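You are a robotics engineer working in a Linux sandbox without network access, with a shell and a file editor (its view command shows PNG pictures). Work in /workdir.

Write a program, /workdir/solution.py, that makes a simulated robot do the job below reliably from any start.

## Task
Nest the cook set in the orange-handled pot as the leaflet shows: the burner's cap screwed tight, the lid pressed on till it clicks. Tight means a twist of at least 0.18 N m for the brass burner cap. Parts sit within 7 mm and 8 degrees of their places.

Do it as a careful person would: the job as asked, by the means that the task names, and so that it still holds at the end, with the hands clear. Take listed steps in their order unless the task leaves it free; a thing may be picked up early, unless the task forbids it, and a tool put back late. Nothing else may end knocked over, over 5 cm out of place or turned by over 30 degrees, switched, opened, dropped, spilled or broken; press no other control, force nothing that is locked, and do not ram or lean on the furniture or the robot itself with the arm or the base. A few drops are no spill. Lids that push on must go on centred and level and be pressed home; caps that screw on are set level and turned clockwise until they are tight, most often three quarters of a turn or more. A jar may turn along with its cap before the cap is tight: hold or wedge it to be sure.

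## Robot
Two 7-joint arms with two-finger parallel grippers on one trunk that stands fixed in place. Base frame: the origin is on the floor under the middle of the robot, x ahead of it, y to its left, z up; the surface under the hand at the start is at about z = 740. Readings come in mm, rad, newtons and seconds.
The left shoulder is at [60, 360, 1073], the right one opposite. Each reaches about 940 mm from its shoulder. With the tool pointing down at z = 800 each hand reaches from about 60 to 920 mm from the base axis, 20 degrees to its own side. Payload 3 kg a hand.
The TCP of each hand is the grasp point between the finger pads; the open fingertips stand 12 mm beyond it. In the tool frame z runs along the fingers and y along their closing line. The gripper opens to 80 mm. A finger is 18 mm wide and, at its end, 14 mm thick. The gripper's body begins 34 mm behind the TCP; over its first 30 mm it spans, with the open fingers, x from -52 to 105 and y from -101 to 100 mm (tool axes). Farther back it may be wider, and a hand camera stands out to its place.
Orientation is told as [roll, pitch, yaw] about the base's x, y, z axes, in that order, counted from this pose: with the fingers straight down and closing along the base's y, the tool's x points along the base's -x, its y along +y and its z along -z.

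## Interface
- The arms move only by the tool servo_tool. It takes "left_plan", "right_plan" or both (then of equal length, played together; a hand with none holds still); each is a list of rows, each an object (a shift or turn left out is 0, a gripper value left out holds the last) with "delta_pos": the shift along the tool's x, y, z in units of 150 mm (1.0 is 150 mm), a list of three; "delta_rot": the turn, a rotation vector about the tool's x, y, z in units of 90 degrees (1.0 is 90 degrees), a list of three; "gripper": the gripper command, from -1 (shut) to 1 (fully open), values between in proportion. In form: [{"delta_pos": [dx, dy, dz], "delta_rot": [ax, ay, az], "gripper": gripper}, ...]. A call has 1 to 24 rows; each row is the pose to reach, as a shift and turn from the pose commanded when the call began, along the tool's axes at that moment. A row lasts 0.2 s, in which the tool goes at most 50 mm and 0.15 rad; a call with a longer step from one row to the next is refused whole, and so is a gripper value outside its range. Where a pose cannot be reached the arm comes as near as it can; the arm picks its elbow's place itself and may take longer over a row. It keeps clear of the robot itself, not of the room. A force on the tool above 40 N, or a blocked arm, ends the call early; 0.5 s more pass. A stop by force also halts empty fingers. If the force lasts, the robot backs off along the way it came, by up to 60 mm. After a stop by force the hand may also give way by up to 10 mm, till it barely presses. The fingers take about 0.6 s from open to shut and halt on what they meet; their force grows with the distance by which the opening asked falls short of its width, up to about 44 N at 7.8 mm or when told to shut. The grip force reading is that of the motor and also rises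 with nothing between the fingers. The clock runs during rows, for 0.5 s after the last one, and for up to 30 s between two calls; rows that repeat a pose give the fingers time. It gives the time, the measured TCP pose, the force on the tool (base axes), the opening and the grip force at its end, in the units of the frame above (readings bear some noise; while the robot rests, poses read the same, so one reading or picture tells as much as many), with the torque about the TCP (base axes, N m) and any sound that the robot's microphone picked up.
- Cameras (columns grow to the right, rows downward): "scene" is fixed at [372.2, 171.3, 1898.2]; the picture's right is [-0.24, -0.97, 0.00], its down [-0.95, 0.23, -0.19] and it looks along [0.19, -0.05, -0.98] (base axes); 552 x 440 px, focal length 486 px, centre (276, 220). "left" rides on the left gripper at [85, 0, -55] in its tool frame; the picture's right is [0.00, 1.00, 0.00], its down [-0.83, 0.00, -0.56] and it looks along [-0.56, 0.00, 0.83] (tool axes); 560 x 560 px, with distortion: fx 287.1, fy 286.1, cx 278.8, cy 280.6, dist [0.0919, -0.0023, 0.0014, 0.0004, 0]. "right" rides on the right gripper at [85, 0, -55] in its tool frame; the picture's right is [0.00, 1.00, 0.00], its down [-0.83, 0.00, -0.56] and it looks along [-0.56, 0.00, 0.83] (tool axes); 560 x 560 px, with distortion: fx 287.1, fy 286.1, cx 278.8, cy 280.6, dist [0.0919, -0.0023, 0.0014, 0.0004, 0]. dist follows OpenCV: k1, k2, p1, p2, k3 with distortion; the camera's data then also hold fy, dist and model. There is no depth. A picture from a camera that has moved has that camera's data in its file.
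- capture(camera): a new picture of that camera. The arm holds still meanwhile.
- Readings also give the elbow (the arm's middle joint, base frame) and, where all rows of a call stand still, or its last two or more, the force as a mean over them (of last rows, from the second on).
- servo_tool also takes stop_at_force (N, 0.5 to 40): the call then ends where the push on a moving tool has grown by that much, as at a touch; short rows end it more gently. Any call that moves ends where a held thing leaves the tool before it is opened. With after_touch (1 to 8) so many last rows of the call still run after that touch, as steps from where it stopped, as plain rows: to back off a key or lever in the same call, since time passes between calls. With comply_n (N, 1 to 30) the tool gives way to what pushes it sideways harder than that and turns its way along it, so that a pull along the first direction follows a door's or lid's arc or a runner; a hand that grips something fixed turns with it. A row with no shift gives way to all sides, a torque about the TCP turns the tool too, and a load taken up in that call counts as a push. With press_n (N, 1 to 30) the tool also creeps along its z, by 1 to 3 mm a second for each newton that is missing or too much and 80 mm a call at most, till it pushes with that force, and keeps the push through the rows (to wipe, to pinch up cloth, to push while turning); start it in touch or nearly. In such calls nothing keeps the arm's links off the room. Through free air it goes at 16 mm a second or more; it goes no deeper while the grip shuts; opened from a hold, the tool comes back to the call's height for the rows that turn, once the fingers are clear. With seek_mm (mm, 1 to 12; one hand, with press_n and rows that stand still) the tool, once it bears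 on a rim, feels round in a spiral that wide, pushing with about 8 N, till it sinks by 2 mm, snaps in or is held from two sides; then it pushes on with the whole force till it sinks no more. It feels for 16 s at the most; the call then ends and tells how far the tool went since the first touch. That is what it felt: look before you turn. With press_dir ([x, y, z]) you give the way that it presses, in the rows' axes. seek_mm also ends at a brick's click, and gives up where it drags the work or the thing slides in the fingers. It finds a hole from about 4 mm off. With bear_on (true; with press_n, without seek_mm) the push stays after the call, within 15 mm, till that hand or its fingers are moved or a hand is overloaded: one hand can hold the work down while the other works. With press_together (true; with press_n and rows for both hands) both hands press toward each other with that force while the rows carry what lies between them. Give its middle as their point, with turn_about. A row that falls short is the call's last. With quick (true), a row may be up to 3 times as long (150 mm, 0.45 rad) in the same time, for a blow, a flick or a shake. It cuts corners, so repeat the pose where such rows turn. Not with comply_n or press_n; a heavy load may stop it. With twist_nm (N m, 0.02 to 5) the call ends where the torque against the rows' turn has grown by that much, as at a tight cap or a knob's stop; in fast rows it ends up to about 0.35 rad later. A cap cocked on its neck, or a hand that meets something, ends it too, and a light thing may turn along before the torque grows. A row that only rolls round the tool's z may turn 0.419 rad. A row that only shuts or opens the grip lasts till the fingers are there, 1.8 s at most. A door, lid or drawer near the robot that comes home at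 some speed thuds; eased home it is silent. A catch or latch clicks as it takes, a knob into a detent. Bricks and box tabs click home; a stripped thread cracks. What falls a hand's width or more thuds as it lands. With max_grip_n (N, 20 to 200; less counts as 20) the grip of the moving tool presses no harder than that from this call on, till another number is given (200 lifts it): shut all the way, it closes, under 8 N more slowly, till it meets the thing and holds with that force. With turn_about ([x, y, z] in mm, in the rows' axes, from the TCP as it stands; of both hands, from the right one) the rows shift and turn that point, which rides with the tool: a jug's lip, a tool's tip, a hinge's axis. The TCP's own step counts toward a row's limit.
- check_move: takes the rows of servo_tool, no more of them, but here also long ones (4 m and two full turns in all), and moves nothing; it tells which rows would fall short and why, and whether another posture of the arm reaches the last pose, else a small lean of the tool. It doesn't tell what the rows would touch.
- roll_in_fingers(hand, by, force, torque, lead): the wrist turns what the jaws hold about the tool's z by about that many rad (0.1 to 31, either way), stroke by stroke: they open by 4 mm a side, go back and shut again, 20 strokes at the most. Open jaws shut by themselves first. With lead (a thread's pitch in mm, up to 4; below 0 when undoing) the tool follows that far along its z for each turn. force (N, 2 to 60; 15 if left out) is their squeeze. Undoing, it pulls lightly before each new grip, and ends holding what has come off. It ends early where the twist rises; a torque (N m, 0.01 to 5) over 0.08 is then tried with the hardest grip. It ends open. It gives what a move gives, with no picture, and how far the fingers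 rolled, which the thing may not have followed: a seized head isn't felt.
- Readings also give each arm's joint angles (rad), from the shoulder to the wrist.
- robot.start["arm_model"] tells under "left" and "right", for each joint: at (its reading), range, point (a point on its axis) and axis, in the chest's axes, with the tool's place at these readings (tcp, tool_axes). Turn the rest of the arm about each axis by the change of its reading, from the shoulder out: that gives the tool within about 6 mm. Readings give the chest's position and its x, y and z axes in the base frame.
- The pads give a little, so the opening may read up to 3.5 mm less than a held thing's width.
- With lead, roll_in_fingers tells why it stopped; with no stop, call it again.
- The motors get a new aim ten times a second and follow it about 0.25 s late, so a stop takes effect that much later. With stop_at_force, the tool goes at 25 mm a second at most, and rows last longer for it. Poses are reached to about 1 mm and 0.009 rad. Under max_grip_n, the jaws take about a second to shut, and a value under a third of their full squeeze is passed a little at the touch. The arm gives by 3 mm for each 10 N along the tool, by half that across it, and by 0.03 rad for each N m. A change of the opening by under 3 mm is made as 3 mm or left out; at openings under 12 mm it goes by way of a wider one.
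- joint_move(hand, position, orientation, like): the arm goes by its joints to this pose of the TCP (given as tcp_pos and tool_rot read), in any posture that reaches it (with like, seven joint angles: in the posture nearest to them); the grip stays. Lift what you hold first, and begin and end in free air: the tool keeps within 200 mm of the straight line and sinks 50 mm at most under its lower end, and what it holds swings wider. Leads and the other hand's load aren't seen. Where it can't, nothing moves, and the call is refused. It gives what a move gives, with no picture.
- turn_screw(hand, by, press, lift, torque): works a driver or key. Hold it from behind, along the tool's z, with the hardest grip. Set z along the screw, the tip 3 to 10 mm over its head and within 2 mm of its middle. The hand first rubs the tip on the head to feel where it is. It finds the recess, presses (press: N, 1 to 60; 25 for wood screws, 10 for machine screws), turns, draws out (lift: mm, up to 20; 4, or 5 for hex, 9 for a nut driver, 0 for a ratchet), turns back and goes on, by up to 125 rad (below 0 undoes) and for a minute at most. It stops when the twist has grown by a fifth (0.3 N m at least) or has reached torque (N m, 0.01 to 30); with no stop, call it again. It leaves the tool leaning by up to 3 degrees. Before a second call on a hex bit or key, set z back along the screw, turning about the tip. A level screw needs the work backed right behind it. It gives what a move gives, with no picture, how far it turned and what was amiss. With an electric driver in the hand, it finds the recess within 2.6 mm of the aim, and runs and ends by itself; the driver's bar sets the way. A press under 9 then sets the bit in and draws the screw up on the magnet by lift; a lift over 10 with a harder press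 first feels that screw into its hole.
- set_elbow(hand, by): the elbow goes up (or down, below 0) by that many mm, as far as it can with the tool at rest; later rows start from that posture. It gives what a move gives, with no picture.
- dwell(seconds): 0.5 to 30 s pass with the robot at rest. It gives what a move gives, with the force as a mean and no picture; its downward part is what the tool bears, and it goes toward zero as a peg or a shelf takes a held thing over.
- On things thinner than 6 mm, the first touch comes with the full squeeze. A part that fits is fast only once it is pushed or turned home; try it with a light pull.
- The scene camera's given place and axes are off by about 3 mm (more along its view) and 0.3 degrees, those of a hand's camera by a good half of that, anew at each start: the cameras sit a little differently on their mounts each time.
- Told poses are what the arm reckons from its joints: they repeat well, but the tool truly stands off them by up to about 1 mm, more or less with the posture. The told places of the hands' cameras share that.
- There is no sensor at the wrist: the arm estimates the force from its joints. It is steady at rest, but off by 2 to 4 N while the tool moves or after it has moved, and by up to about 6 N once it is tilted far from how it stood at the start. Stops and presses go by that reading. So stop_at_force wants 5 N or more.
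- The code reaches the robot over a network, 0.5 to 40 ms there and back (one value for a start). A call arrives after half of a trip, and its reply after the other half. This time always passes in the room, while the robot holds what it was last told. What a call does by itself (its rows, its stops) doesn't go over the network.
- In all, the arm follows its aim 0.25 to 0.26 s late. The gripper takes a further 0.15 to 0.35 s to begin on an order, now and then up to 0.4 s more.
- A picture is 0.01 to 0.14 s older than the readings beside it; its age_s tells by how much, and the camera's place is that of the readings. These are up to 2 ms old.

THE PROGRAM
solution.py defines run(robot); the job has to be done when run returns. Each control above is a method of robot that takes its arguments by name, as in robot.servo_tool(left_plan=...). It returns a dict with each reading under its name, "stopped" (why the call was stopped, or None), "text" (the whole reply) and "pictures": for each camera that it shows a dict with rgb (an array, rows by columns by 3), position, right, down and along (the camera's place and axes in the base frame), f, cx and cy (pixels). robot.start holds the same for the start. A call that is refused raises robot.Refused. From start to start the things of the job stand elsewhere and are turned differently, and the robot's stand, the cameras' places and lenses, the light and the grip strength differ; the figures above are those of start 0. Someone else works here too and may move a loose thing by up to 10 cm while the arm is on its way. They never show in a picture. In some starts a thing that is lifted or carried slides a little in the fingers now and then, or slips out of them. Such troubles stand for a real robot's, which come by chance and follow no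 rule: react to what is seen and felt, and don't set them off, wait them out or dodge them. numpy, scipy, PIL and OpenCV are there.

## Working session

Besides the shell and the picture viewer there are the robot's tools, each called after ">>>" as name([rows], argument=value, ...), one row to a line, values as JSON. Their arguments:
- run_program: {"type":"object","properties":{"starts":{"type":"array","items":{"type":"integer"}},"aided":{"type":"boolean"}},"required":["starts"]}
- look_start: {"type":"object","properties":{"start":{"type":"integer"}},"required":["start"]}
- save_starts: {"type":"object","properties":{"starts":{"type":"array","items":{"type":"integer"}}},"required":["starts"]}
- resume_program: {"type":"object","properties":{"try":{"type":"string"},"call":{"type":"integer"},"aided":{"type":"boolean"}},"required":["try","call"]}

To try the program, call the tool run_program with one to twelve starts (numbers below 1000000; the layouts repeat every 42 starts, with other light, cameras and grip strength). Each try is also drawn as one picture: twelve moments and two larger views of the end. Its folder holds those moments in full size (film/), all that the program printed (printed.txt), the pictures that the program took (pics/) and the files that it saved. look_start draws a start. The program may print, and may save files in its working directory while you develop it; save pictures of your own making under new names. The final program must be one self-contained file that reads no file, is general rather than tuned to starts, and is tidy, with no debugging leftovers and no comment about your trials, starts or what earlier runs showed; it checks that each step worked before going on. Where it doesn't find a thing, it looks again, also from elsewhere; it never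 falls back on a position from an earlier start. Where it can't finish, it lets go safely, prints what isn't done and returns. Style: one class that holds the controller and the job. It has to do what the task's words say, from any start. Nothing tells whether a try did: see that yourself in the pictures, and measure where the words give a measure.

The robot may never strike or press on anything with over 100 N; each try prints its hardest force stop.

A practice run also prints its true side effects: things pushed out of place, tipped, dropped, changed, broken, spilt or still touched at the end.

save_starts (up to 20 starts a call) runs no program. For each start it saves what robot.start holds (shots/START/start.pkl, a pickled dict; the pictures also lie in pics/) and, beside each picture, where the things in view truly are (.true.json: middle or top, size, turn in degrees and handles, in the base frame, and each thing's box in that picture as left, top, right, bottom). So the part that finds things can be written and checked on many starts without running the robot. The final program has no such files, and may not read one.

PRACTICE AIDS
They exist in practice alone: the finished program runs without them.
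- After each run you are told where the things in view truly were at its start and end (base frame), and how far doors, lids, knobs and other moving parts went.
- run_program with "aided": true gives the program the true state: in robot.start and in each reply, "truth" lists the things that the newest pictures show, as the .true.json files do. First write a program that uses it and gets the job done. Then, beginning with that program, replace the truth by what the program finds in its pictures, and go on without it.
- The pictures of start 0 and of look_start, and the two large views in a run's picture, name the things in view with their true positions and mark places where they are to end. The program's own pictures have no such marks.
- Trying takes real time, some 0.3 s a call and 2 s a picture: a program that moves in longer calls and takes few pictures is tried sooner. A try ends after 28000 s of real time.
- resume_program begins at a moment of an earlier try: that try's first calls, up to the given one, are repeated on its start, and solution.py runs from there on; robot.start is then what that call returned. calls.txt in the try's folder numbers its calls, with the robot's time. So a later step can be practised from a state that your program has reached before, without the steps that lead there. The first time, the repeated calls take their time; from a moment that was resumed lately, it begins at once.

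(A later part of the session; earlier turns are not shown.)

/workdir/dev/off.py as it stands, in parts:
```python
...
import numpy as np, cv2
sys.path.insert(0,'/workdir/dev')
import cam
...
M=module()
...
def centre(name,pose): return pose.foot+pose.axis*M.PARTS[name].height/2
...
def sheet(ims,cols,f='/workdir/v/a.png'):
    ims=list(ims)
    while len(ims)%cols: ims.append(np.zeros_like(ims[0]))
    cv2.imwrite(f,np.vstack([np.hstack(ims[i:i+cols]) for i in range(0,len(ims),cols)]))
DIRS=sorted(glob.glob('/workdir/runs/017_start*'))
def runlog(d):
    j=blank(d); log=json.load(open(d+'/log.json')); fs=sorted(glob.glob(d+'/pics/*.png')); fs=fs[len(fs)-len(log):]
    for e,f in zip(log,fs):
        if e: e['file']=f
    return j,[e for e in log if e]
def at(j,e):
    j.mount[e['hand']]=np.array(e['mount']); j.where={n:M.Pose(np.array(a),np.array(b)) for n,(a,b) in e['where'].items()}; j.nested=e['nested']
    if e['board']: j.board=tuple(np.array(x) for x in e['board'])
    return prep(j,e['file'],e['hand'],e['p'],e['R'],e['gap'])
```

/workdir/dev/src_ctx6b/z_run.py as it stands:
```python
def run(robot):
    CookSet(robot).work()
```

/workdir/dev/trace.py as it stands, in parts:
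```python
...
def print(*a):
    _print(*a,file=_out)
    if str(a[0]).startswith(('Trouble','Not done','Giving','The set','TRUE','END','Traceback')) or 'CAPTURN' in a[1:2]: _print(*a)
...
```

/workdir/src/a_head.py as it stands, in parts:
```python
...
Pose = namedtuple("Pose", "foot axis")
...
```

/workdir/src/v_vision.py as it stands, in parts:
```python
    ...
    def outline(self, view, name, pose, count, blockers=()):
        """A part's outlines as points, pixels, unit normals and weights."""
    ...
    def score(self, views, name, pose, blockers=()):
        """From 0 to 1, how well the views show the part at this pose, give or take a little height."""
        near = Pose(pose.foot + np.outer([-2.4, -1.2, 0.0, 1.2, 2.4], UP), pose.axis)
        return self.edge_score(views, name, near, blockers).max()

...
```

>>> run_program(starts=[96,97,98,99,100,101,102,103,104,105,106,107], aided=true)

```text
start 96: the program ran to its end; ended at 709 s after 372 calls; force stops 0; side effects: none; picture: runs/036_start96/film.png
truly, at the start (base frame, mm): orange-handled pot middle [621.0, 22.0, 795.0], turned 82.0 degrees; bright inner pot middle [650.0, 210.0, 790.0], turned -110.0 degrees; green camp bowl middle [647.0, -195.0, 786.0], turned 100.0 degrees; orange camp bowl middle [838.0, 322.0, 782.0], turned 13.0 degrees; brass spirit burner middle [750.0, -65.0, 774.0], turned -175.0 degrees; black simmer ring middle [824.0, 81.0, 761.0], turned 129.0 degrees; red windshield middle [641.0, 430.0, 777.0], turned 6.0 degrees; brass burner cap middle [878.0, -191.0, 761.0], turned -80.0 degrees; cook set lid middle [820.0, -413.0, 769.0], turned -173.0 degrees
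truly, at the end (base frame, mm): orange-handled pot middle [645.0, 23.0, 795.0], turned 85.0 degrees; bright inner pot middle [641.0, 23.0, 793.0], turned -123.0 degrees; green camp bowl middle [640.0, 22.0, 793.0], turned 110.0 degrees; orange camp bowl middle [643.0, 23.0, 793.0], turned -22.0 degrees; brass spirit burner middle [643.0, 22.0, 790.0], turned -51.0 degrees; black simmer ring middle [642.0, 23.0, 809.0], turned 58.0 degrees; red windshield middle [644.0, 21.0, 795.0], turned -38.0 degrees; brass burner cap middle [643.0, 22.0, 807.0], turned -145.0 degrees; cook set lid middle [642.0, 23.0, 843.0], turned -157.0 degrees
[269 526s] CAPTURN 874.0
[281 547s] CAPTURN 888.0
The set is nested, the cap tight and the lid home.
TRUE inn(-1,-0) gre(-2,-1) ora(1,-0) bur(1,-1) cap(1,-1) rin(0,-0) win(2,-2) lid(0,-0)
END calls 372 pics 75 clock 709 cpu 62 q3 0.6

start 97: the program ran to its end; ended at 687 s after 350 calls; force stops 0; side effects: none; picture: runs/036_start97/film.png
truly, at the start (base frame, mm): orange-handled pot middle [635.0, -10.0, 795.0], turned -90.0 degrees; bright inner pot middle [576.0, 177.0, 790.0], turned -116.0 degrees; green camp bowl middle [608.0, -195.0, 786.0], turned -90.0 degrees; orange camp bowl middle [812.0, 372.0, 782.0], turned 154.0 degrees; brass spirit burner middle [792.0, -60.0, 774.0], turned 151.0 degrees; black simmer ring middle [763.0, 165.0, 761.0], turned 137.0 degrees; red windshield middle [523.0, 423.0, 773.0], turned -125.0 degrees; brass burner cap middle [729.0, -219.0, 761.0], turned -180.0 degrees; cook set lid middle [723.0, -395.0, 769.0], turned 65.0 degrees; cook set board middle [668.0, -10.0, 747.0], turned -90.0 degrees
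truly, at the end (base frame, mm): orange-handled pot middle [634.0, -10.0, 795.0], turned -90.0 degrees; bright inner pot middle [636.0, -9.0, 793.0], turned -124.0 degrees; green camp bowl middle [636.0, -9.0, 793.0], turned -82.0 degrees; orange camp bowl middle [637.0, -10.0, 793.0], turned 118.0 degrees; brass spirit burner middle [637.0, -11.0, 790.0], turned -11.0 degrees; black simmer ring middle [637.0, -11.0, 809.0], turned 115.0 degrees; red windshield middle [638.0, -12.0, 795.0], turned -164.0 degrees; brass burner cap middle [637.0, -11.0, 807.0], turned -101.0 degrees; cook set lid middle [637.0, -10.0, 843.0], turned 69.0 degrees; green hiking shorts middle [529.0, -692.0, 773.0], its own corners (two of the hem, then the upper outer ends) [[482.0, -682.0, 741.0], [487.0, -799.0, 741.0], [596.0, -814.0, 745.0], [622.0, -665.0, 743.0]], the middle of its top edge [551.0, -769.0, 741.0], 19% lying open
[218 437s] CAPTURN 876.0
[250 493s] CAPTURN 891.0
Trouble: SLIP windshield ['move', 'rise', 'pick', 'nest'] call 279
Trouble: the windshield slipped out of the fingers
The set is nested, the cap tight and the lid home.
TRUE inn(-2,1) gre(-2,1) ora(-0,0) bur(-0,-1) cap(-0,-1) rin(-0,-1) win(0,-2) lid(-0,0)
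END calls 350 pics 78 clock 687 cpu 74 q3 0.7

start 98: the program ran to its end; ended at 607 s after 324 calls; force stops 0; side effects: none; picture: runs/036_start98/film.png
truly, at the start (base frame, mm): orange-handled pot middle [564.0, -23.0, 795.0], turned -77.0 degrees; bright inner pot middle [613.0, 180.0, 790.0], turned -90.0 degrees; green camp bowl middle [638.0, -190.0, 786.0], turned 3.0 degrees; orange camp bowl middle [807.0, 324.0, 782.0], turned 106.0 degrees; brass spirit burner middle [774.0, -83.0, 774.0], turned -83.0 degrees; black simmer ring middle [740.0, 194.0, 761.0], turned 126.0 degrees; red windshield middle [632.0, 429.0, 779.0], turned -167.0 degrees; brass burner cap middle [750.0, -176.0, 761.0], turned 98.0 degrees; cook set lid middle [580.0, -376.0, 769.0], turned -42.0 degrees; cook set board middle [668.0, -10.0, 747.0], turned -90.0 degrees
truly, at the end (base frame, mm): orange-handled pot middle [564.0, -22.0, 795.0], turned -78.0 degrees; bright inner pot middle [565.0, -21.0, 793.0], turned -110.0 degrees; green camp bowl middle [566.0, -20.0, 793.0], turned 12.0 degrees; orange camp bowl middle [565.0, -21.0, 793.0], turned 68.0 degrees; brass spirit burner middle [565.0, -22.0, 790.0], turned 93.0 degrees; black simmer ring middle [565.0, -22.0, 809.0], turned 126.0 degrees; red windshield middle [567.0, -24.0, 795.0], turned 156.0 degrees; brass burner cap middle [565.0, -22.0, 807.0], turned 95.0 degrees; cook set lid middle [567.0, -21.0, 843.0], turned -37.0 degrees; green hiking shorts middle [529.0, -692.0, 773.0], its own corners (two of the hem, then the upper outer ends) [[482.0, -682.0, 741.0], [487.0, -799.0, 741.0], [596.0, -814.0, 745.0], [622.0, -665.0, 743.0]], the middle of its top edge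 [551.0, -769.0, 741.0], 19% lying open
[240 463s] CAPTURN 874.0
[260 495s] CAPTURN 888.0
The set is nested, the cap tight and the lid home.
TRUE inn(-2,0) gre(-1,1) ora(-2,0) bur(-2,-1) cap(-2,-1) rin(-2,-1) win(-0,-3) lid(-0,0)
END calls 324 pics 66 clock 607 cpu 54 q3 0.9

start 99: the program ran to its end; ended at 492 s after 229 calls; force stops 0; side effects: none; picture: runs/036_start99/film.png
truly, at the start (base frame, mm): orange-handled pot middle [686.0, 22.0, 795.0], turned -89.0 degrees; bright inner pot middle [660.0, 212.0, 790.0], turned -89.0 degrees; green camp bowl middle [561.0, -142.0, 783.0], turned -103.0 degrees; orange camp bowl middle [835.0, 356.0, 782.0], turned -115.0 degrees; brass spirit burner middle [818.0, 21.0, 774.0], turned -121.0 degrees; black simmer ring middle [835.0, 227.0, 761.0], turned -105.0 degrees; red windshield middle [613.0, 444.0, 779.0], turned -59.0 degrees; brass burner cap middle [848.0, -156.0, 761.0], turned -179.0 degrees; cook set lid middle [775.0, -383.0, 769.0], turned 52.0 degrees; cook set board middle [720.0, 23.0, 747.0], turned -89.0 degrees
truly, at the end (base frame, mm): orange-handled pot middle [687.0, 23.0, 795.0], turned -90.0 degrees; bright inner pot middle [690.0, 24.0, 793.0], turned -101.0 degrees; green camp bowl middle [688.0, 22.0, 793.0], turned -100.0 degrees; orange camp bowl middle [688.0, 23.0, 793.0], turned -142.0 degrees; brass spirit burner middle [818.0, 21.0, 774.0], turned -121.0 degrees; black simmer ring middle [835.0, 227.0, 761.0], turned -105.0 degrees; red windshield middle [613.0, 444.0, 779.0], turned -59.0 degrees; brass burner cap middle [848.0, -156.0, 761.0], turned -179.0 degrees; cook set lid middle [775.0, -383.0, 769.0], turned 52.0 degrees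; green hiking shorts middle [579.0, -642.0, 773.0], its own corners (two of the hem, then the upper outer ends) [[532.0, -632.0, 741.0], [537.0, -749.0, 741.0], [646.0, -764.0, 745.0], [672.0, -615.0, 743.0]], the middle of its top edge [601.0, -719.0, 741.0], 19% lying open
Trouble: the burner is not where it was
Trouble: the burner is not where it was
Trouble: the burner is not where it was
Trouble: the burner is not where it was
Trouble: the burner is not where it was
Giving up: the burner is not where it was
Not done: tighten the cap, press the lid home, nest the burner, nest the cap, nest the ring, nest the windshield, nest the lid
TRUE inn(-0,1) gre(-2,-1) ora(-2,0)
END calls 229 pics 76 clock 492 cpu 108 q3 0.8

start 100: the program ran to its end; ended at 699 s after 364 calls; force stops 0; side effects: none; picture: runs/036_start100/film.png
truly, at the start (base frame, mm): orange-handled pot middle [599.0, 38.0, 795.0], turned 125.0 degrees; bright inner pot middle [519.0, 237.0, 790.0], turned 12.0 degrees; green camp bowl middle [602.0, -153.0, 786.0], turned -89.0 degrees; orange camp bowl middle [721.0, 449.0, 782.0], turned -15.0 degrees; brass spirit burner middle [766.0, 12.0, 774.0], turned 0.0 degrees; black simmer ring middle [706.0, 208.0, 761.0], turned 171.0 degrees; red windshield middle [556.0, 421.0, 779.0], turned 82.0 degrees; brass burner cap middle [789.0, -108.0, 761.0], turned -39.0 degrees; cook set lid middle [721.0, -334.0, 769.0], turned 30.0 degrees; cook set board middle [658.0, 33.0, 747.0], turned -89.0 degrees
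truly, at the end (base frame, mm): orange-handled pot middle [600.0, 38.0, 795.0], turned 124.0 degrees; bright inner pot middle [597.0, 36.0, 793.0], turned 3.0 degrees; green camp bowl middle [598.0, 34.0, 793.0], turned -80.0 degrees; orange camp bowl middle [597.0, 36.0, 793.0], turned -58.0 degrees; brass spirit burner middle [598.0, 35.0, 790.0], turned -148.0 degrees; black simmer ring middle [597.0, 35.0, 809.0], turned 149.0 degrees; red windshield middle [597.0, 35.0, 795.0], turned 48.0 degrees; brass burner cap middle [598.0, 35.0, 807.0], turned -43.0 degrees; cook set lid middle [597.0, 36.0, 843.0], turned 34.0 degrees; green hiking shorts middle [529.0, -642.0, 773.0], its own corners (two of the hem, then the upper outer ends) [[482.0, -632.0, 741.0], [487.0, -749.0, 741.0], [596.0, -764.0, 745.0], [622.0, -615.0, 743.0]], the middle of its top edge [551.0, -719.0, 741.0], 19% lying open
[238 456s] CAPTURN 876.0
[264 499s] CAPTURN 889.0
Trouble: SLIP ring ['move', 'rise', 'pick', 'nest'] call 274
Trouble: the ring slipped out of the fingers
The set is nested, the cap tight and the lid home.
TRUE inn(-0,-0) gre(1,-2) ora(-0,-0) bur(1,-1) cap(1,-1) rin(-0,-1) win(-0,-1) lid(-0,-0)
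END calls 364 pics 78 clock 699 cpu 83 q3 0.9

start 101: the program ran to its end; ended at 803 s after 419 calls; force stops 0; side effects: none; picture: runs/036_start101/film.png
truly, at the start (base frame, mm): orange-handled pot middle [592.0, 124.0, 795.0], turned 95.0 degrees; bright inner pot middle [672.0, 294.0, 790.0], turned -90.0 degrees; green camp bowl middle [649.0, -91.0, 786.0], turned 82.0 degrees; orange camp bowl middle [868.0, 423.0, 782.0], turned -37.0 degrees; brass spirit burner middle [828.0, -15.0, 774.0], turned -146.0 degrees; black simmer ring middle [850.0, 233.0, 761.0], turned -89.0 degrees; red windshield middle [648.0, 512.0, 779.0], turned 71.0 degrees; brass burner cap middle [750.0, 82.0, 761.0], turned -166.0 degrees; cook set lid middle [737.0, -347.0, 767.0], turned -112.0 degrees; cook set board middle [728.0, 104.0, 747.0], turned -90.0 degrees
truly, at the end (base frame, mm): orange-handled pot middle [618.0, 124.0, 795.0], turned 103.0 degrees; bright inner pot middle [613.0, 123.0, 793.0], turned -104.0 degrees; green camp bowl middle [615.0, 123.0, 793.0], turned 90.0 degrees; orange camp bowl middle [615.0, 123.0, 793.0], turned -69.0 degrees; brass spirit burner middle [615.0, 123.0, 790.0], turned 106.0 degrees; black simmer ring middle [615.0, 124.0, 809.0], turned -118.0 degrees; red windshield middle [615.0, 123.0, 795.0], turned 38.0 degrees; brass burner cap middle [615.0, 123.0, 807.0], turned -17.0 degrees; cook set lid middle [614.0, 123.0, 843.0], turned -67.0 degrees; green hiking shorts middle [579.0, -592.0, 773.0], its own corners (two of the hem, then the upper outer ends) [[532.0, -582.0, 741.0], [537.0, -699.0, 741.0], [646.0, -714.0, 745.0], [672.0, -565.0, 743.0]], the middle of its top edge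 [601.0, -669.0, 741.0], 19% lying open
Trouble: SLIP green bowl ['move', 'rise', 'pick', 'nest'] call 92
Trouble: the green bowl slipped out of the fingers
[306 609s] CAPTURN 877.0
[317 629s] CAPTURN 888.0
The set is nested, the cap tight and the lid home.
TRUE inn(-2,-0) gre(0,-0) ora(0,-0) bur(0,-0) cap(0,-0) rin(0,1) win(0,-0) lid(-1,-0)
END calls 419 pics 91 clock 803 cpu 93 q3 1.0

start 102: the program ran to its end; ended at 666 s after 358 calls; force stops 0; side effects: none; picture: runs/036_start102/film.png
truly, at the start (base frame, mm): orange-handled pot middle [655.0, -122.0, 795.0], turned -28.0 degrees; bright inner pot middle [656.0, 65.0, 790.0], turned -89.0 degrees; green camp bowl middle [595.0, -382.0, 786.0], turned 79.0 degrees; orange camp bowl middle [761.0, 292.0, 782.0], turned 93.0 degrees; brass spirit burner middle [818.0, -137.0, 774.0], turned 151.0 degrees; black simmer ring middle [799.0, 70.0, 761.0], turned 11.0 degrees; red windshield middle [621.0, 239.0, 779.0], turned 32.0 degrees; brass burner cap middle [717.0, -268.0, 761.0], turned 4.0 degrees; cook set lid middle [801.0, -527.0, 769.0], turned -112.0 degrees; cook set board middle [715.0, -123.0, 747.0], turned -89.0 degrees
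truly, at the end (base frame, mm): orange-handled pot middle [656.0, -121.0, 795.0], turned -28.0 degrees; bright inner pot middle [658.0, -117.0, 793.0], turned -131.0 degrees; green camp bowl middle [657.0, -116.0, 793.0], turned 95.0 degrees; orange camp bowl middle [657.0, -117.0, 793.0], turned 21.0 degrees; brass spirit burner middle [657.0, -116.0, 790.0], turned -129.0 degrees; black simmer ring middle [657.0, -115.0, 809.0], turned -41.0 degrees; red windshield middle [656.0, -117.0, 795.0], turned -23.0 degrees; brass burner cap middle [657.0, -116.0, 807.0], turned -35.0 degrees; cook set lid middle [658.0, -118.0, 843.0], turned -107.0 degrees
[237 460s] CAPTURN 877.0
[259 498s] CAPTURN 889.0
The set is nested, the cap tight and the lid home.
TRUE inn(0,1) gre(-1,2) ora(-1,1) bur(-1,2) cap(-1,2) rin(-1,3) win(-2,1) lid(0,-0)
END calls 358 pics 70 clock 666 cpu 56 q3 0.7

start 103: the program ran to its end; ended at 593 s after 311 calls; force stops 0; side effects: none; picture: runs/036_start103/film.png
truly, at the start (base frame, mm): orange-handled pot middle [596.0, 33.0, 795.0], turned 53.0 degrees; bright inner pot middle [594.0, 276.0, 790.0], turned -97.0 degrees; green camp bowl middle [566.0, -164.0, 786.0], turned 100.0 degrees; orange camp bowl middle [778.0, 484.0, 782.0], turned -69.0 degrees; brass spirit burner middle [779.0, -21.0, 774.0], turned -134.0 degrees; black simmer ring middle [795.0, 259.0, 761.0], turned 99.0 degrees; red windshield middle [579.0, 457.0, 779.0], turned 47.0 degrees; brass burner cap middle [724.0, -165.0, 761.0], turned 59.0 degrees; cook set lid middle [694.0, -346.0, 769.0], turned -59.0 degrees; cook set board middle [701.0, 46.0, 747.0], turned -88.0 degrees; green hiking shorts middle [579.0, -643.0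, 773.0], its own corners (two of the hem, then the upper outer ends) [[531.0, -633.0, 741.0], [537.0, -750.0, 741.0], [646.0, -764.0, 745.0], [672.0, -615.0, 743.0]], the middle of its top edge [600.0, -719.0, 741.0], 19% lying open
truly, at the end (base frame, mm): orange-handled pot middle [596.0, 33.0, 795.0], turned 52.0 degrees; bright inner pot middle [592.0, 35.0, 793.0], turned -118.0 degrees; green camp bowl middle [592.0, 35.0, 793.0], turned 108.0 degrees; orange camp bowl middle [593.0, 35.0, 793.0], turned -115.0 degrees; brass spirit burner middle [592.0, 35.0, 790.0], turned 94.0 degrees; black simmer ring middle [593.0, 35.0, 809.0], turned 94.0 degrees; red windshield middle [593.0, 35.0, 795.0], turned 5.0 degrees; brass burner cap middle [592.0, 35.0, 807.0], turned 162.0 degrees; cook set lid middle [593.0, 35.0, 843.0], turned -54.0 degrees; green hiking shorts middle [579.0, -643.0, 773.0], its own corners (two of the hem, then the upper outer ends) [[531.0, -633.0, 741.0], [537.0, -750.0, 741.0], [646.0, -764.0, 745.0], [672.0, -615.0, 743.0]], the middle of its top edge [600.0, -719.0, 741.0], 19% lying open
[227 444s] CAPTURN 875.0
[247 478s] CAPTURN 891.0
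The set is nested, the cap tight and the lid home.
TRUE inn(-1,-0) gre(-1,-0) ora(-0,-0) bur(-1,-0) cap(-1,-0) rin(-0,-0) win(-0,-0) lid(-0,-0)
END calls 311 pics 66 clock 593 cpu 55 q3 0.9

start 104: the program ran to its end; ended at 703 s after 374 calls; force stops 0; side effects: none; picture: runs/036_start104/film.png
truly, at the start (base frame, mm): orange-handled pot middle [631.0, -117.0, 795.0], turned -83.0 degrees; bright inner pot middle [627.0, 54.0, 790.0], turned -89.0 degrees; green camp bowl middle [624.0, -297.0, 786.0], turned -157.0 degrees; orange camp bowl middle [839.0, 218.0, 782.0], turned 29.0 degrees; brass spirit burner middle [812.0, -212.0, 774.0], turned -129.0 degrees; black simmer ring middle [797.0, -86.0, 761.0], turned 13.0 degrees; red windshield middle [668.0, 335.0, 776.0], turned -112.0 degrees; brass burner cap middle [828.0, -306.0, 761.0], turned 100.0 degrees; cook set lid middle [802.0, -516.0, 769.0], turned -136.0 degrees
truly, at the end (base frame, mm): orange-handled pot middle [631.0, -117.0, 795.0], turned -84.0 degrees; bright inner pot middle [633.0, -117.0, 793.0], turned -95.0 degrees; green camp bowl middle [635.0, -117.0, 793.0], turned -146.0 degrees; orange camp bowl middle [634.0, -117.0, 793.0], turned -7.0 degrees; brass spirit burner middle [633.0, -117.0, 790.0], turned 126.0 degrees; black simmer ring middle [634.0, -118.0, 809.0], turned 2.0 degrees; red windshield middle [632.0, -117.0, 795.0], turned 144.0 degrees; brass burner cap middle [633.0, -117.0, 807.0], turned -173.0 degrees; cook set lid middle [634.0, -117.0, 843.0], turned -132.0 degrees
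[220 425s] CAPTURN 875.0
[252 476s] CAPTURN 890.0
Trouble: the windshield sits badly in the fingers
The set is nested, the cap tight and the lid home.
TRUE inn(-1,-0) gre(1,-0) ora(-0,-0) bur(-1,-0) cap(-1,-0) rin(-0,-1) win(-2,-0) lid(-0,-0)
END calls 374 pics 80 clock 703 cpu 76 q3 1.0

start 105: the program ran to its end; ended at 594 s after 316 calls; force stops 0; side effects: none; picture: runs/036_start105/film.png
truly, at the start (base frame, mm): orange-handled pot middle [538.0, -26.0, 795.0], turned -97.0 degrees; bright inner pot middle [554.0, 175.0, 790.0], turned -154.0 degrees; green camp bowl middle [610.0, -194.0, 786.0], turned -90.0 degrees; orange camp bowl middle [768.0, 341.0, 782.0], turned -21.0 degrees; brass spirit burner middle [780.0, -96.0, 774.0], turned 164.0 degrees; black simmer ring middle [709.0, 46.0, 761.0], turned 180.0 degrees; red windshield middle [576.0, 450.0, 775.0], turned -33.0 degrees; brass burner cap middle [765.0, -223.0, 761.0], turned -90.0 degrees; cook set lid middle [696.0, -413.0, 769.0], turned -24.0 degrees; cook set board middle [669.0, -9.0, 747.0], turned -90.0 degrees
truly, at the end (base frame, mm): orange-handled pot middle [539.0, -25.0, 795.0], turned -98.0 degrees; bright inner pot middle [540.0, -25.0, 793.0], turned -168.0 degrees; green camp bowl middle [542.0, -25.0, 793.0], turned -79.0 degrees; orange camp bowl middle [542.0, -26.0, 793.0], turned -63.0 degrees; brass spirit burner middle [542.0, -26.0, 790.0], turned -20.0 degrees; black simmer ring middle [542.0, -26.0, 809.0], turned -173.0 degrees; red windshield middle [542.0, -27.0, 795.0], turned -87.0 degrees; brass burner cap middle [542.0, -26.0, 807.0], turned -91.0 degrees; cook set lid middle [542.0, -26.0, 843.0], turned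 -14.0 degrees; green hiking shorts middle [529.0, -693.0, 773.0], its own corners (two of the hem, then the upper outer ends) [[481.0, -683.0, 741.0], [487.0, -800.0, 741.0], [596.0, -814.0, 745.0], [622.0, -665.0, 743.0]], the middle of its top edge [550.0, -769.0, 741.0], 19% lying open
[211 418s] CAPTURN 876.0
[234 456s] CAPTURN 889.0
The set is nested, the cap tight and the lid home.
TRUE inn(-2,0) gre(-0,0) ora(-0,-1) bur(-0,-1) cap(-0,-1) rin(-0,-1) win(-0,-2) lid(-0,-1)
END calls 316 pics 63 clock 594 cpu 53 q3 0.8

start 106: the program ran to its end; ended at 556 s after 288 calls; force stops 0; side effects: none; picture: runs/036_start106/film.png
truly, at the start (base frame, mm): orange-handled pot middle [555.0, -10.0, 795.0], turned 117.0 degrees; bright inner pot middle [545.0, 177.0, 790.0], turned -179.0 degrees; green camp bowl middle [590.0, -196.0, 786.0], turned -90.0 degrees; orange camp bowl middle [729.0, 395.0, 782.0], turned -160.0 degrees; brass spirit burner middle [771.0, 25.0, 774.0], turned -20.0 degrees; black simmer ring middle [747.0, 175.0, 761.0], turned 7.0 degrees; red windshield middle [550.0, 406.0, 779.0], turned -73.0 degrees; brass burner cap middle [703.0, -230.0, 761.0], turned 119.0 degrees; cook set lid middle [640.0, -426.0, 769.0], turned 29.0 degrees; cook set board middle [649.0, -11.0, 747.0], turned -90.0 degrees; cook set leaflet middle [930.0, 40.0, 873.0], turned -91.0 degrees; green hiking shorts middle [529.0, -692.0, 773.0], its own corners (two of the hem, then the upper outer ends) [[482.0, -682.0, 741.0], [487.0, -799.0, 741.0], [596.0, -814.0, 745.0], [622.0, -665.0, 743.0]], the middle of its top edge [551.0, -769.0, 741.0], 19% lying open
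truly, at the end (base frame, mm): orange-handled pot middle [555.0, -9.0, 795.0], turned 117.0 degrees; bright inner pot middle [551.0, -10.0, 793.0], turned 167.0 degrees; green camp bowl middle [550.0, -11.0, 793.0], turned -78.0 degrees; orange camp bowl middle [551.0, -11.0, 793.0], turned 156.0 degrees; brass spirit burner middle [551.0, -12.0, 790.0], turned 96.0 degrees; black simmer ring middle [551.0, -12.0, 809.0], turned -1.0 degrees; red windshield middle [552.0, -12.0, 795.0], turned -111.0 degrees; brass burner cap middle [551.0, -12.0, 807.0], turned 105.0 degrees; cook set lid middle [552.0, -10.0, 843.0], turned 35.0 degrees; green hiking shorts middle [529.0, -692.0, 773.0], its own corners (two of the hem, then the upper outer ends) [[482.0, -682.0, 741.0], [487.0, -799.0, 741.0], [596.0, -814.0, 745.0], [622.0, -665.0, 743.0]], the middle of its top edge [551.0, -769.0, 741.0], 19% lying open
[211 420s] CAPTURN 877.0
[223 439s] CAPTURN 891.0
The set is nested, the cap tight and the lid home.
TRUE inn(-1,1) gre(-2,-0) ora(-1,-0) bur(-1,-1) cap(-1,-1) rin(-1,-1) win(0,-1) lid(0,1)
END calls 288 pics 60 clock 556 cpu 55 q3 0.7

start 107: the program ran to its end; ended at 737 s after 369 calls; force stops 0; side effects: none; picture: runs/036_start107/film.png
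truly, at the start (base frame, mm): orange-handled pot middle [645.0, 17.0, 795.0], turned -83.0 degrees; bright inner pot middle [630.0, 219.0, 790.0], turned 176.0 degrees; green camp bowl middle [588.0, -196.0, 786.0], turned 93.0 degrees; orange camp bowl middle [745.0, 496.0, 778.0], turned 114.0 degrees; brass spirit burner middle [711.0, -136.0, 774.0], turned -13.0 degrees; black simmer ring middle [836.0, 81.0, 761.0], turned -43.0 degrees; red windshield middle [575.0, 382.0, 779.0], turned 98.0 degrees; brass burner cap middle [813.0, -175.0, 761.0], turned -90.0 degrees; cook set lid middle [820.0, -311.0, 769.0], turned -96.0 degrees; cook set board middle [718.0, 40.0, 747.0], turned -90.0 degrees
truly, at the end (base frame, mm): orange-handled pot middle [649.0, 14.0, 795.0], turned -85.0 degrees; bright inner pot middle [651.0, 14.0, 793.0], turned 162.0 degrees; green camp bowl middle [650.0, 15.0, 793.0], turned 99.0 degrees; orange camp bowl middle [652.0, 14.0, 793.0], turned 51.0 degrees; brass spirit burner middle [652.0, 13.0, 790.0], turned -149.0 degrees; black simmer ring middle [652.0, 14.0, 809.0], turned -116.0 degrees; red windshield middle [652.0, 15.0, 795.0], turned 70.0 degrees; brass burner cap middle [652.0, 13.0, 807.0], turned -42.0 degrees; cook set lid middle [652.0, 14.0, 843.0], turned -83.0 degrees; green hiking shorts middle [579.0, -642.0, 773.0], its own corners (two of the hem, then the upper outer ends) [[532.0, -632.0, 741.0], [537.0, -749.0, 741.0], [646.0, -764.0, 745.0], [672.0, -615.0, 743.0]], the middle of its top edge [601.0, -719.0, 741.0], 19% lying open
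Trouble: the orange bowl caught on a rim
[265 541s] CAPTURN 877.0
[278 563s] CAPTURN 890.0
The set is nested, the cap tight and the lid home.
TRUE inn(-1,-0) gre(-2,1) ora(-0,-0) bur(-0,-1) cap(-0,-1) rin(-0,-0) win(-0,1) lid(-0,-0)
END calls 369 pics 81 clock 738 cpu 84 q3 0.9
```

```bash
cd /workdir; cut -c1-190 runs/036_start99/trace.txt | sed -n 1,70p; echo; grep -n -B6 -A8 "sits badly" runs/036_start104/trace.txt | cut -c1-200; echo; grep -n -B7 -A8 "caught on" runs/036_start107/trace.txt | cut -c1-200
```

```text
[18 26s] survey {'pot': '[686.6  21.7 755. ] t0.0', 'inner pot': '[659.8 209.8 755. ] t0.0', 'green bowl': '[ 565.9 -140.   750.6] t13.0', 'orange bowl': '[834.6 353.3 755. ] t0.0', 'burner'
[21 63s]  locate pot [689.1  20.  755. ] t0.0 off 3.0 sc 0.72 err [-0.4 -2.   0. ] T0
[21 63s]  hindrance 0.8
[23 66s]  locate pot [690.6  20.9 755. ] t0.0 off 1.7 sc 0.71 err [ 1.1 -1.2  0. ] T0
[29 76s] calib left [0.  2.7 0.1] [ 0.7 -0.3  0. ] [689.2  23.  755. ] t0.0 err [-0.3  0.9  0. ] T0
[33 89s]  locate pot [686.9  23.9 755. ] t0.0 off 2.4 sc 0.74 err [-2.6  1.9  0. ] T0
[39 99s] calib right [-1.9  0.1  0.2] [0.9 0.4 0.3] [689.6  22.2 755. ] t0.0 err [0.1 0.1 0. ] T0
[39 99s] GRIP inner pot left yaw -1.11 side -1 slant 0.00 True 0.3
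[43 110s]  locate inner pot [660.4 212.3 755. ] t0.0 off 2.6 sc 0.74 err [ 0.4  0.3 -0.5] T0
[45 111s]  locate inner pot [660.2 212.4 755. ] t0.0 off 0.3 sc 0.76 err [ 0.2  0.4 -0.5] T0
[51 122s]  load inner pot was [-0.3 66.5 71.5] t0.3 now [-2.2 66.  73.2] t0.3 sc 0.72 gap 2.9 err [ 0.6 -0.3 -0.4] T1
[51 122s]  nest pot(0.0,0.0|0.63) 
[54 131s]  release over aim [ 0.1  0.1 16.2] F [-0.4 -1.6  1.3] gap 2.9 grip 29.9
[58 136s] SEAT inner pot True sc 0.89 err [-0.3  0.7 -0.5] T0
[60 137s]  nest inn(-2.7,-0.3|0.85) TRUE inn(-2,-0)
[60 137s] GRIP green bowl right yaw 1.27 side 1 slant 0.00 True 0.3
[63 146s]  locate green bowl [ 566.7 -139.7  752.6] t12.9 off 2.1 sc 0.77 err [-1.   0.8 -0.7] T14
[65 148s]  locate green bowl [ 568.4 -138.9  752. ] t14.4 off 2.0 sc 0.74 err [-0.1  1.7 -1.5] T14
[71 158s]  load green bowl was [ -0.8 -59.2  63.1] t0.2 now [ -2.8 -60.   62.8] t0.8 sc 0.52 gap 3.5 err [ 2.3  3.  -0.6] T2
[71 158s]  nest pot(0.0,0.0|0.81) inn(-3.1,0.9|0.73) 
[74 167s]  release over aim [ 0.1 -0.1 22.1] F [-0.7 -1.1 -2.2] gap 3.5 grip 30.3
[78 171s] SEAT green bowl True sc 0.83 err [-1.1  1.8  0.5] T0
[80 172s]  locate pot [689.3  23.4 755. ] t0.0 off 1.9 sc 0.85 err [-0.2  1.3  0. ] T0
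[80 172s]  nest inn(-3.3,-1.8|0.95) gre(-4.5,-4.1|0.87) TRUE inn(-2,-1) gre(-3,-3)
[80 172s]  NUDGE inner pot
[88 183s]  nest inn(0.0,0.0|0.95) gre(-1.0,-2.6|0.89) TRUE inn(-0,1) gre(-1,-1)
[88 183s] GRIP orange bowl left yaw -0.87 side -1 slant 0.00 True 0.4
[91 193s]  locate orange bowl [835.4 356.  755. ] t0.0 off 2.8 sc 0.89 err [ 0.4  0.  -0.5] T0
[93 194s]  locate orange bowl [780.7 389.9 755. ] t0.0 off 64.4 sc 0.82 err [-0.3 -0.1 -0.5] T0
[93 194s] GRIP orange bowl left yaw -0.82 side -1 slant 0.00 True 0.4
[96 198s]  locate orange bowl [776.5 392.5 755. ] t0.0 off 4.9 sc 0.90 err [ 0.5  0.5 -0.5] T0
[98 199s]  locate orange bowl [776.5 392.5 755. ] t0.0 off 0.0 sc 0.89 err [ 0.5  0.5 -0.5] T0
[104 211s]  load orange bowl was [-0.9 51.7 54.8] t0.5 now [-1.2 51.5 55.4] t0.9 sc 0.76 gap 3.5 err [ 0.8 -1.  -0.2] T1
[104 211s]  nest pot(0.0,0.0|0.73) gre(-1.5,-1.2|0.91) 
[107 219s]  release over aim [ 0.2  0.  26.5] F [ 0.  -2.5 -0.1] gap 3.2 grip 29.8
[111 223s] SEAT orange bowl True sc 0.94 err [-0.   0.5  0.5] T0
[113 224s]  nest inn(-0.3,0.6|0.95) gre(-2.8,-1.5|0.93) ora(-2.1,-0.3|0.94) TRUE inn(-0,1) gre(-2,-1) ora(-2,-0)
[113 224s] GRIP burner right yaw -0.04 side 1 slant -0.45 False 2.7
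Trouble: the burner is not where it was
[136 265s] survey {'pot': '[690.   21.2 755. ] t0.0', 'burner': '[818.   22.1 755. ] t0.0', 'cap': '[ 848.1 -156.5  755. ] t0.0', 'ring': '[834.8 227.5 755. ] t0.0', 'windshield': '[612.9 44
[136 265s] GRIP burner left yaw -3.55 side 1 slant 0.30 False 4.1
[140 293s]  locate burner [817.4  22.3 755. ] t0.0 off 0.6 sc 0.86 err [-0.6  1.3  0. ] T0
[142 294s]  locate burner [817.5  22.3 755. ] t0.0 off 0.1 sc 0.87 err [-0.5  1.3  0. ] T0
[144 298s]   touch at [-2.2  0.1 10.1]
[145 300s] GRIP burner right yaw -0.04 side 1 slant -0.45 False 4.7
Trouble: the burner is not where it was
[170 345s] survey {'pot': '[690.4  23.5 755. ] t0.0', 'burner': '[817.9  22.  755. ] t0.0', 'cap': '[ 848.1 -156.7  755. ] t0.0', 'ring': '[834.9 227.5 755. ] t0.0', 'windshield': '[612.8 44
[170 345s] GRIP burner right yaw -0.04 side 1 slant -0.45 False 4.5
Trouble: the burner is not where it was
[191 390s] survey {'pot': '[690.4  23.3 755. ] t0.0', 'burner': '[818.   21.9 755. ] t0.0', 'cap': '[ 848.1 -156.3  755. ] t0.0', 'ring': '[834.8 227.5 755. ] t0.0', 'windshield': '[612.8 44
[191 390s] GRIP burner right yaw -0.04 side 1 slant -0.45 False 4.5
Trouble: the burner is not where it was
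[212 436s] survey {'pot': '[690.3  23.6 755. ] t0.0', 'burner': '[818.1  22.  755. ] t0.0', 'cap': '[ 848.  -156.5  755. ] t0.0', 'ring': '[834.9 227.5 755. ] t0.0', 'windshield': '[613.1 44
[212 436s] GRIP burner left yaw -3.55 side 1 slant 0.30 False 4.3
[216 462s]  locate burner [817.3  22.1 755. ] t0.0 off 0.8 sc 0.90 err [-0.7  1.1  0. ] T0
[218 463s]  locate burner [817.4  22.2 755. ] t0.0 off 0.2 sc 0.88 err [-0.6  1.2  0. ] T0
[220 467s]   touch at [-1.3  0.6 10.3]
[221 469s] GRIP burner right yaw -0.04 side 1 slant -0.45 False 4.4
Trouble: the burner is not where it was
Giving up: the burner is not where it was
Not done: tighten the cap, press the lid home, nest the burner, nest the cap, nest the ring, nest the windshield, nest the lid
TRUE inn(-0,1) gre(-2,-1) ora(-2,0)
END calls 229 pics 76 clock 492 cpu 108 q3 0.8

74-[273 506s]  SLIDE ring
75-[284 524s]  nest inn(-0.5,0.2|0.96) gre(1.5,0.4|0.95) ora(-0.0,-0.1|0.94) rin(0.2,-0.6|0.92) TRUE inn(-1,-0) gre(1,-0) ora(-0,-1) bur(-1,-1) cap(-1,-1) rin(-0,-1)
76-[284 524s] GRIP windshield left yaw -0.46 side -1 slant 0.00 True 0.4
77-[287 532s]  locate windshield [668.4 328.1 748. ] t17.9 off 4.3 sc 0.76 err [ 1.3  0.5 -5.2] T16
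78-[289 534s]  locate windshield [672.8 327.2 747. ] t16.5 off 4.6 sc 0.58 err [ 4.9 -0.9 -6. ] T16
79-[295 546s]  load windshield was [ 0.2 45.1 50.5] t0.3 now [ 0.2 45.1 50.5] t0.3 sc 0.36 gap 2.2 None
80:Trouble: the windshield sits badly in the fingers
81-[296 546s]  load windshield was [ 0.2 45.1 50.5] t0.3 now [ 0.2 45.1 50.5] t0.3 sc 0.36 gap 2.2 None
82-[296 546s]  spot [ 622. -260.  755.] from [ 683.  -149.6  884.9]
83-[299 557s]  release over aim [ -46.6 -116.5  -21. ] F [ 0.  -0.1  2.7] gap 1.8 grip 43.8
84-[312 583s]  heap [ 621.3 -259.2  755.4] t1.9 0.42
85-[312 583s] FALLEN windshield True [ 622.1 -259.3  755. ] t0.0 err [0.1 0.7 0. ] T0
86-[312 583s] UNTANGLE right [-0.8  0.3  1.   2.1 -0.3  0.9 -2.8] 0.9 False
87-[332 628s] survey {'pot': '[ 633.3 -116.1  755. ] t0.0', 'lid': '[ 802.2 -515.   755. ] t0.0', 'windshield': '[ 622.1 -259.3  755. ] t0.0'}
88-[332 628s] GRIP windshield right yaw 1.04 side 1 slant 0.00 True 0.3

23-[87 182s] SEAT green bowl True sc 0.90 err [-0.8  0.7  0.5] T0
24-[89 183s]  nest inn(-0.3,0.3|0.95) gre(-2.2,1.4|0.90) TRUE inn(-0,-0) gre(-2,1)
25-[89 183s] GRIP orange bowl left yaw -0.52 side -1 slant 0.00 True 0.4
26-[92 192s]  locate orange bowl [746.2 488.9 748.9] t12.6 off 5.8 sc 0.80 err [ 1.9 -1.3 -3.2] T15
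27-[94 194s]  locate orange bowl [746.9 488.3 749.7] t13.3 off 1.2 sc 0.75 err [ 2.4 -1.6 -2.5] T15
28-[100 206s]  load orange bowl was [ 0.3 52.7 55.3] t0.2 now [-10.7  55.5  55.3] t6.3 sc 0.48 gap 3.5 err [ 5.5 -5.4 -2.8] T2
29-[100 206s]  nest pot(0.0,0.0|0.80) gre(-2.2,0.3|0.82) 
30:Trouble: the orange bowl caught on a rim
31-[104 214s]  load orange bowl was [-10.7  55.5  55.3] t6.3 now [-12.5  59.9  58.3] t4.9 sc 0.53 gap 3.5 err [10.4 -6.8 -6.9] T6
32-[104 214s]  spot [726. 148. 755.] from [651.4  18.  858.6]
33-[108 226s]  release over aim [ 74.4 136.6 -14. ] F [-0.5  1.1  5.6] gap 3.5 grip 35.1
34-[113 235s] UNTANGLE left [-0.4  0.8  0.9  1.5 -0.6  1.2 -2.6] 0.9 False
35-[121 252s]  heap [717.7 155.5 755. ] t0.7 0.65
36-[121 252s] FALLEN orange bowl True [718.1 155.3 755. ] t0.0 err [ 0.1  0.3 -0.5] T0
37-[138 293s] survey {'pot': '[648.3  17.5 755. ] t0.0', 'burner': '[ 711.6 -135.1  755. ] t0.0', 'cap': '[ 812.6 -174.3  755. ] t0.0', 'ring': '[835.5  82.  755. ] t0.0', 'windshield': '[574.8 382.5 
38-[138 293s] GRIP orange bowl left yaw -1.47 side -1 slant 0.00 True 0.4
```

```bash
cd /workdir; ls shots | tr '\n' ' '; cat > dev/t30.py <<'E'
import sys; sys.path.insert(0,'/workdir/dev')
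from off import *
ims=[]
def show(run,name,call):
    j,log=runlog('/workdir/runs/'+run)
    e=[e for e in log if e['call']>=call][0]; v=at(j,e)
    if e['held']:
        P,R=np.array(e['p']),np.array(e['R']); p=M.Pose(P+R@e['held'][1],R@np.array(e['held'][2]))
    else: p=j.where[name]
    pts,px,n,w=j.outline(v,name,p,72); im=np.ascontiguousarray(v['rgb'][:,:,::-1])
    for q in px[w>0]: cv2.circle(im,(int(q[0]*16),int(q[1]*16)),12,(255,0,255),-1,cv2.LINE_AA,4)
    cv2.putText(im,'%s %d'%(run[-3:],e['call']),(5,15),0,.5,(255,255,255)); ims.append(im)
    print(run,e['call'],centre(name,p)-e['truth'][name][0],e['truth'][name][1],j.score([v],name,p))
show('036_start99','burner',114); show('036_start104','windshield',295); show('036_start107','orange bowl',100)
sheet(ims,3)
E
python3 dev/t30.py
```

```text
0 1 10 11 12 13 14 15 16 17 18 19 2 20 21 22 23 24 25 26 27 28 29 3 30 31 32 33 34 35 36 37 38 39 4 40 41 5 6 7 8 9 036_start99 117 [-2.   -0.62  0.  ] 0 0.24242666759999618
036_start104 295 [-0.04 -0.53 -6.1 ] 0 0.19503436505436025
036_start107 100 [ 0.88  1.68 -2.67] 2 0.23139808418210378
```

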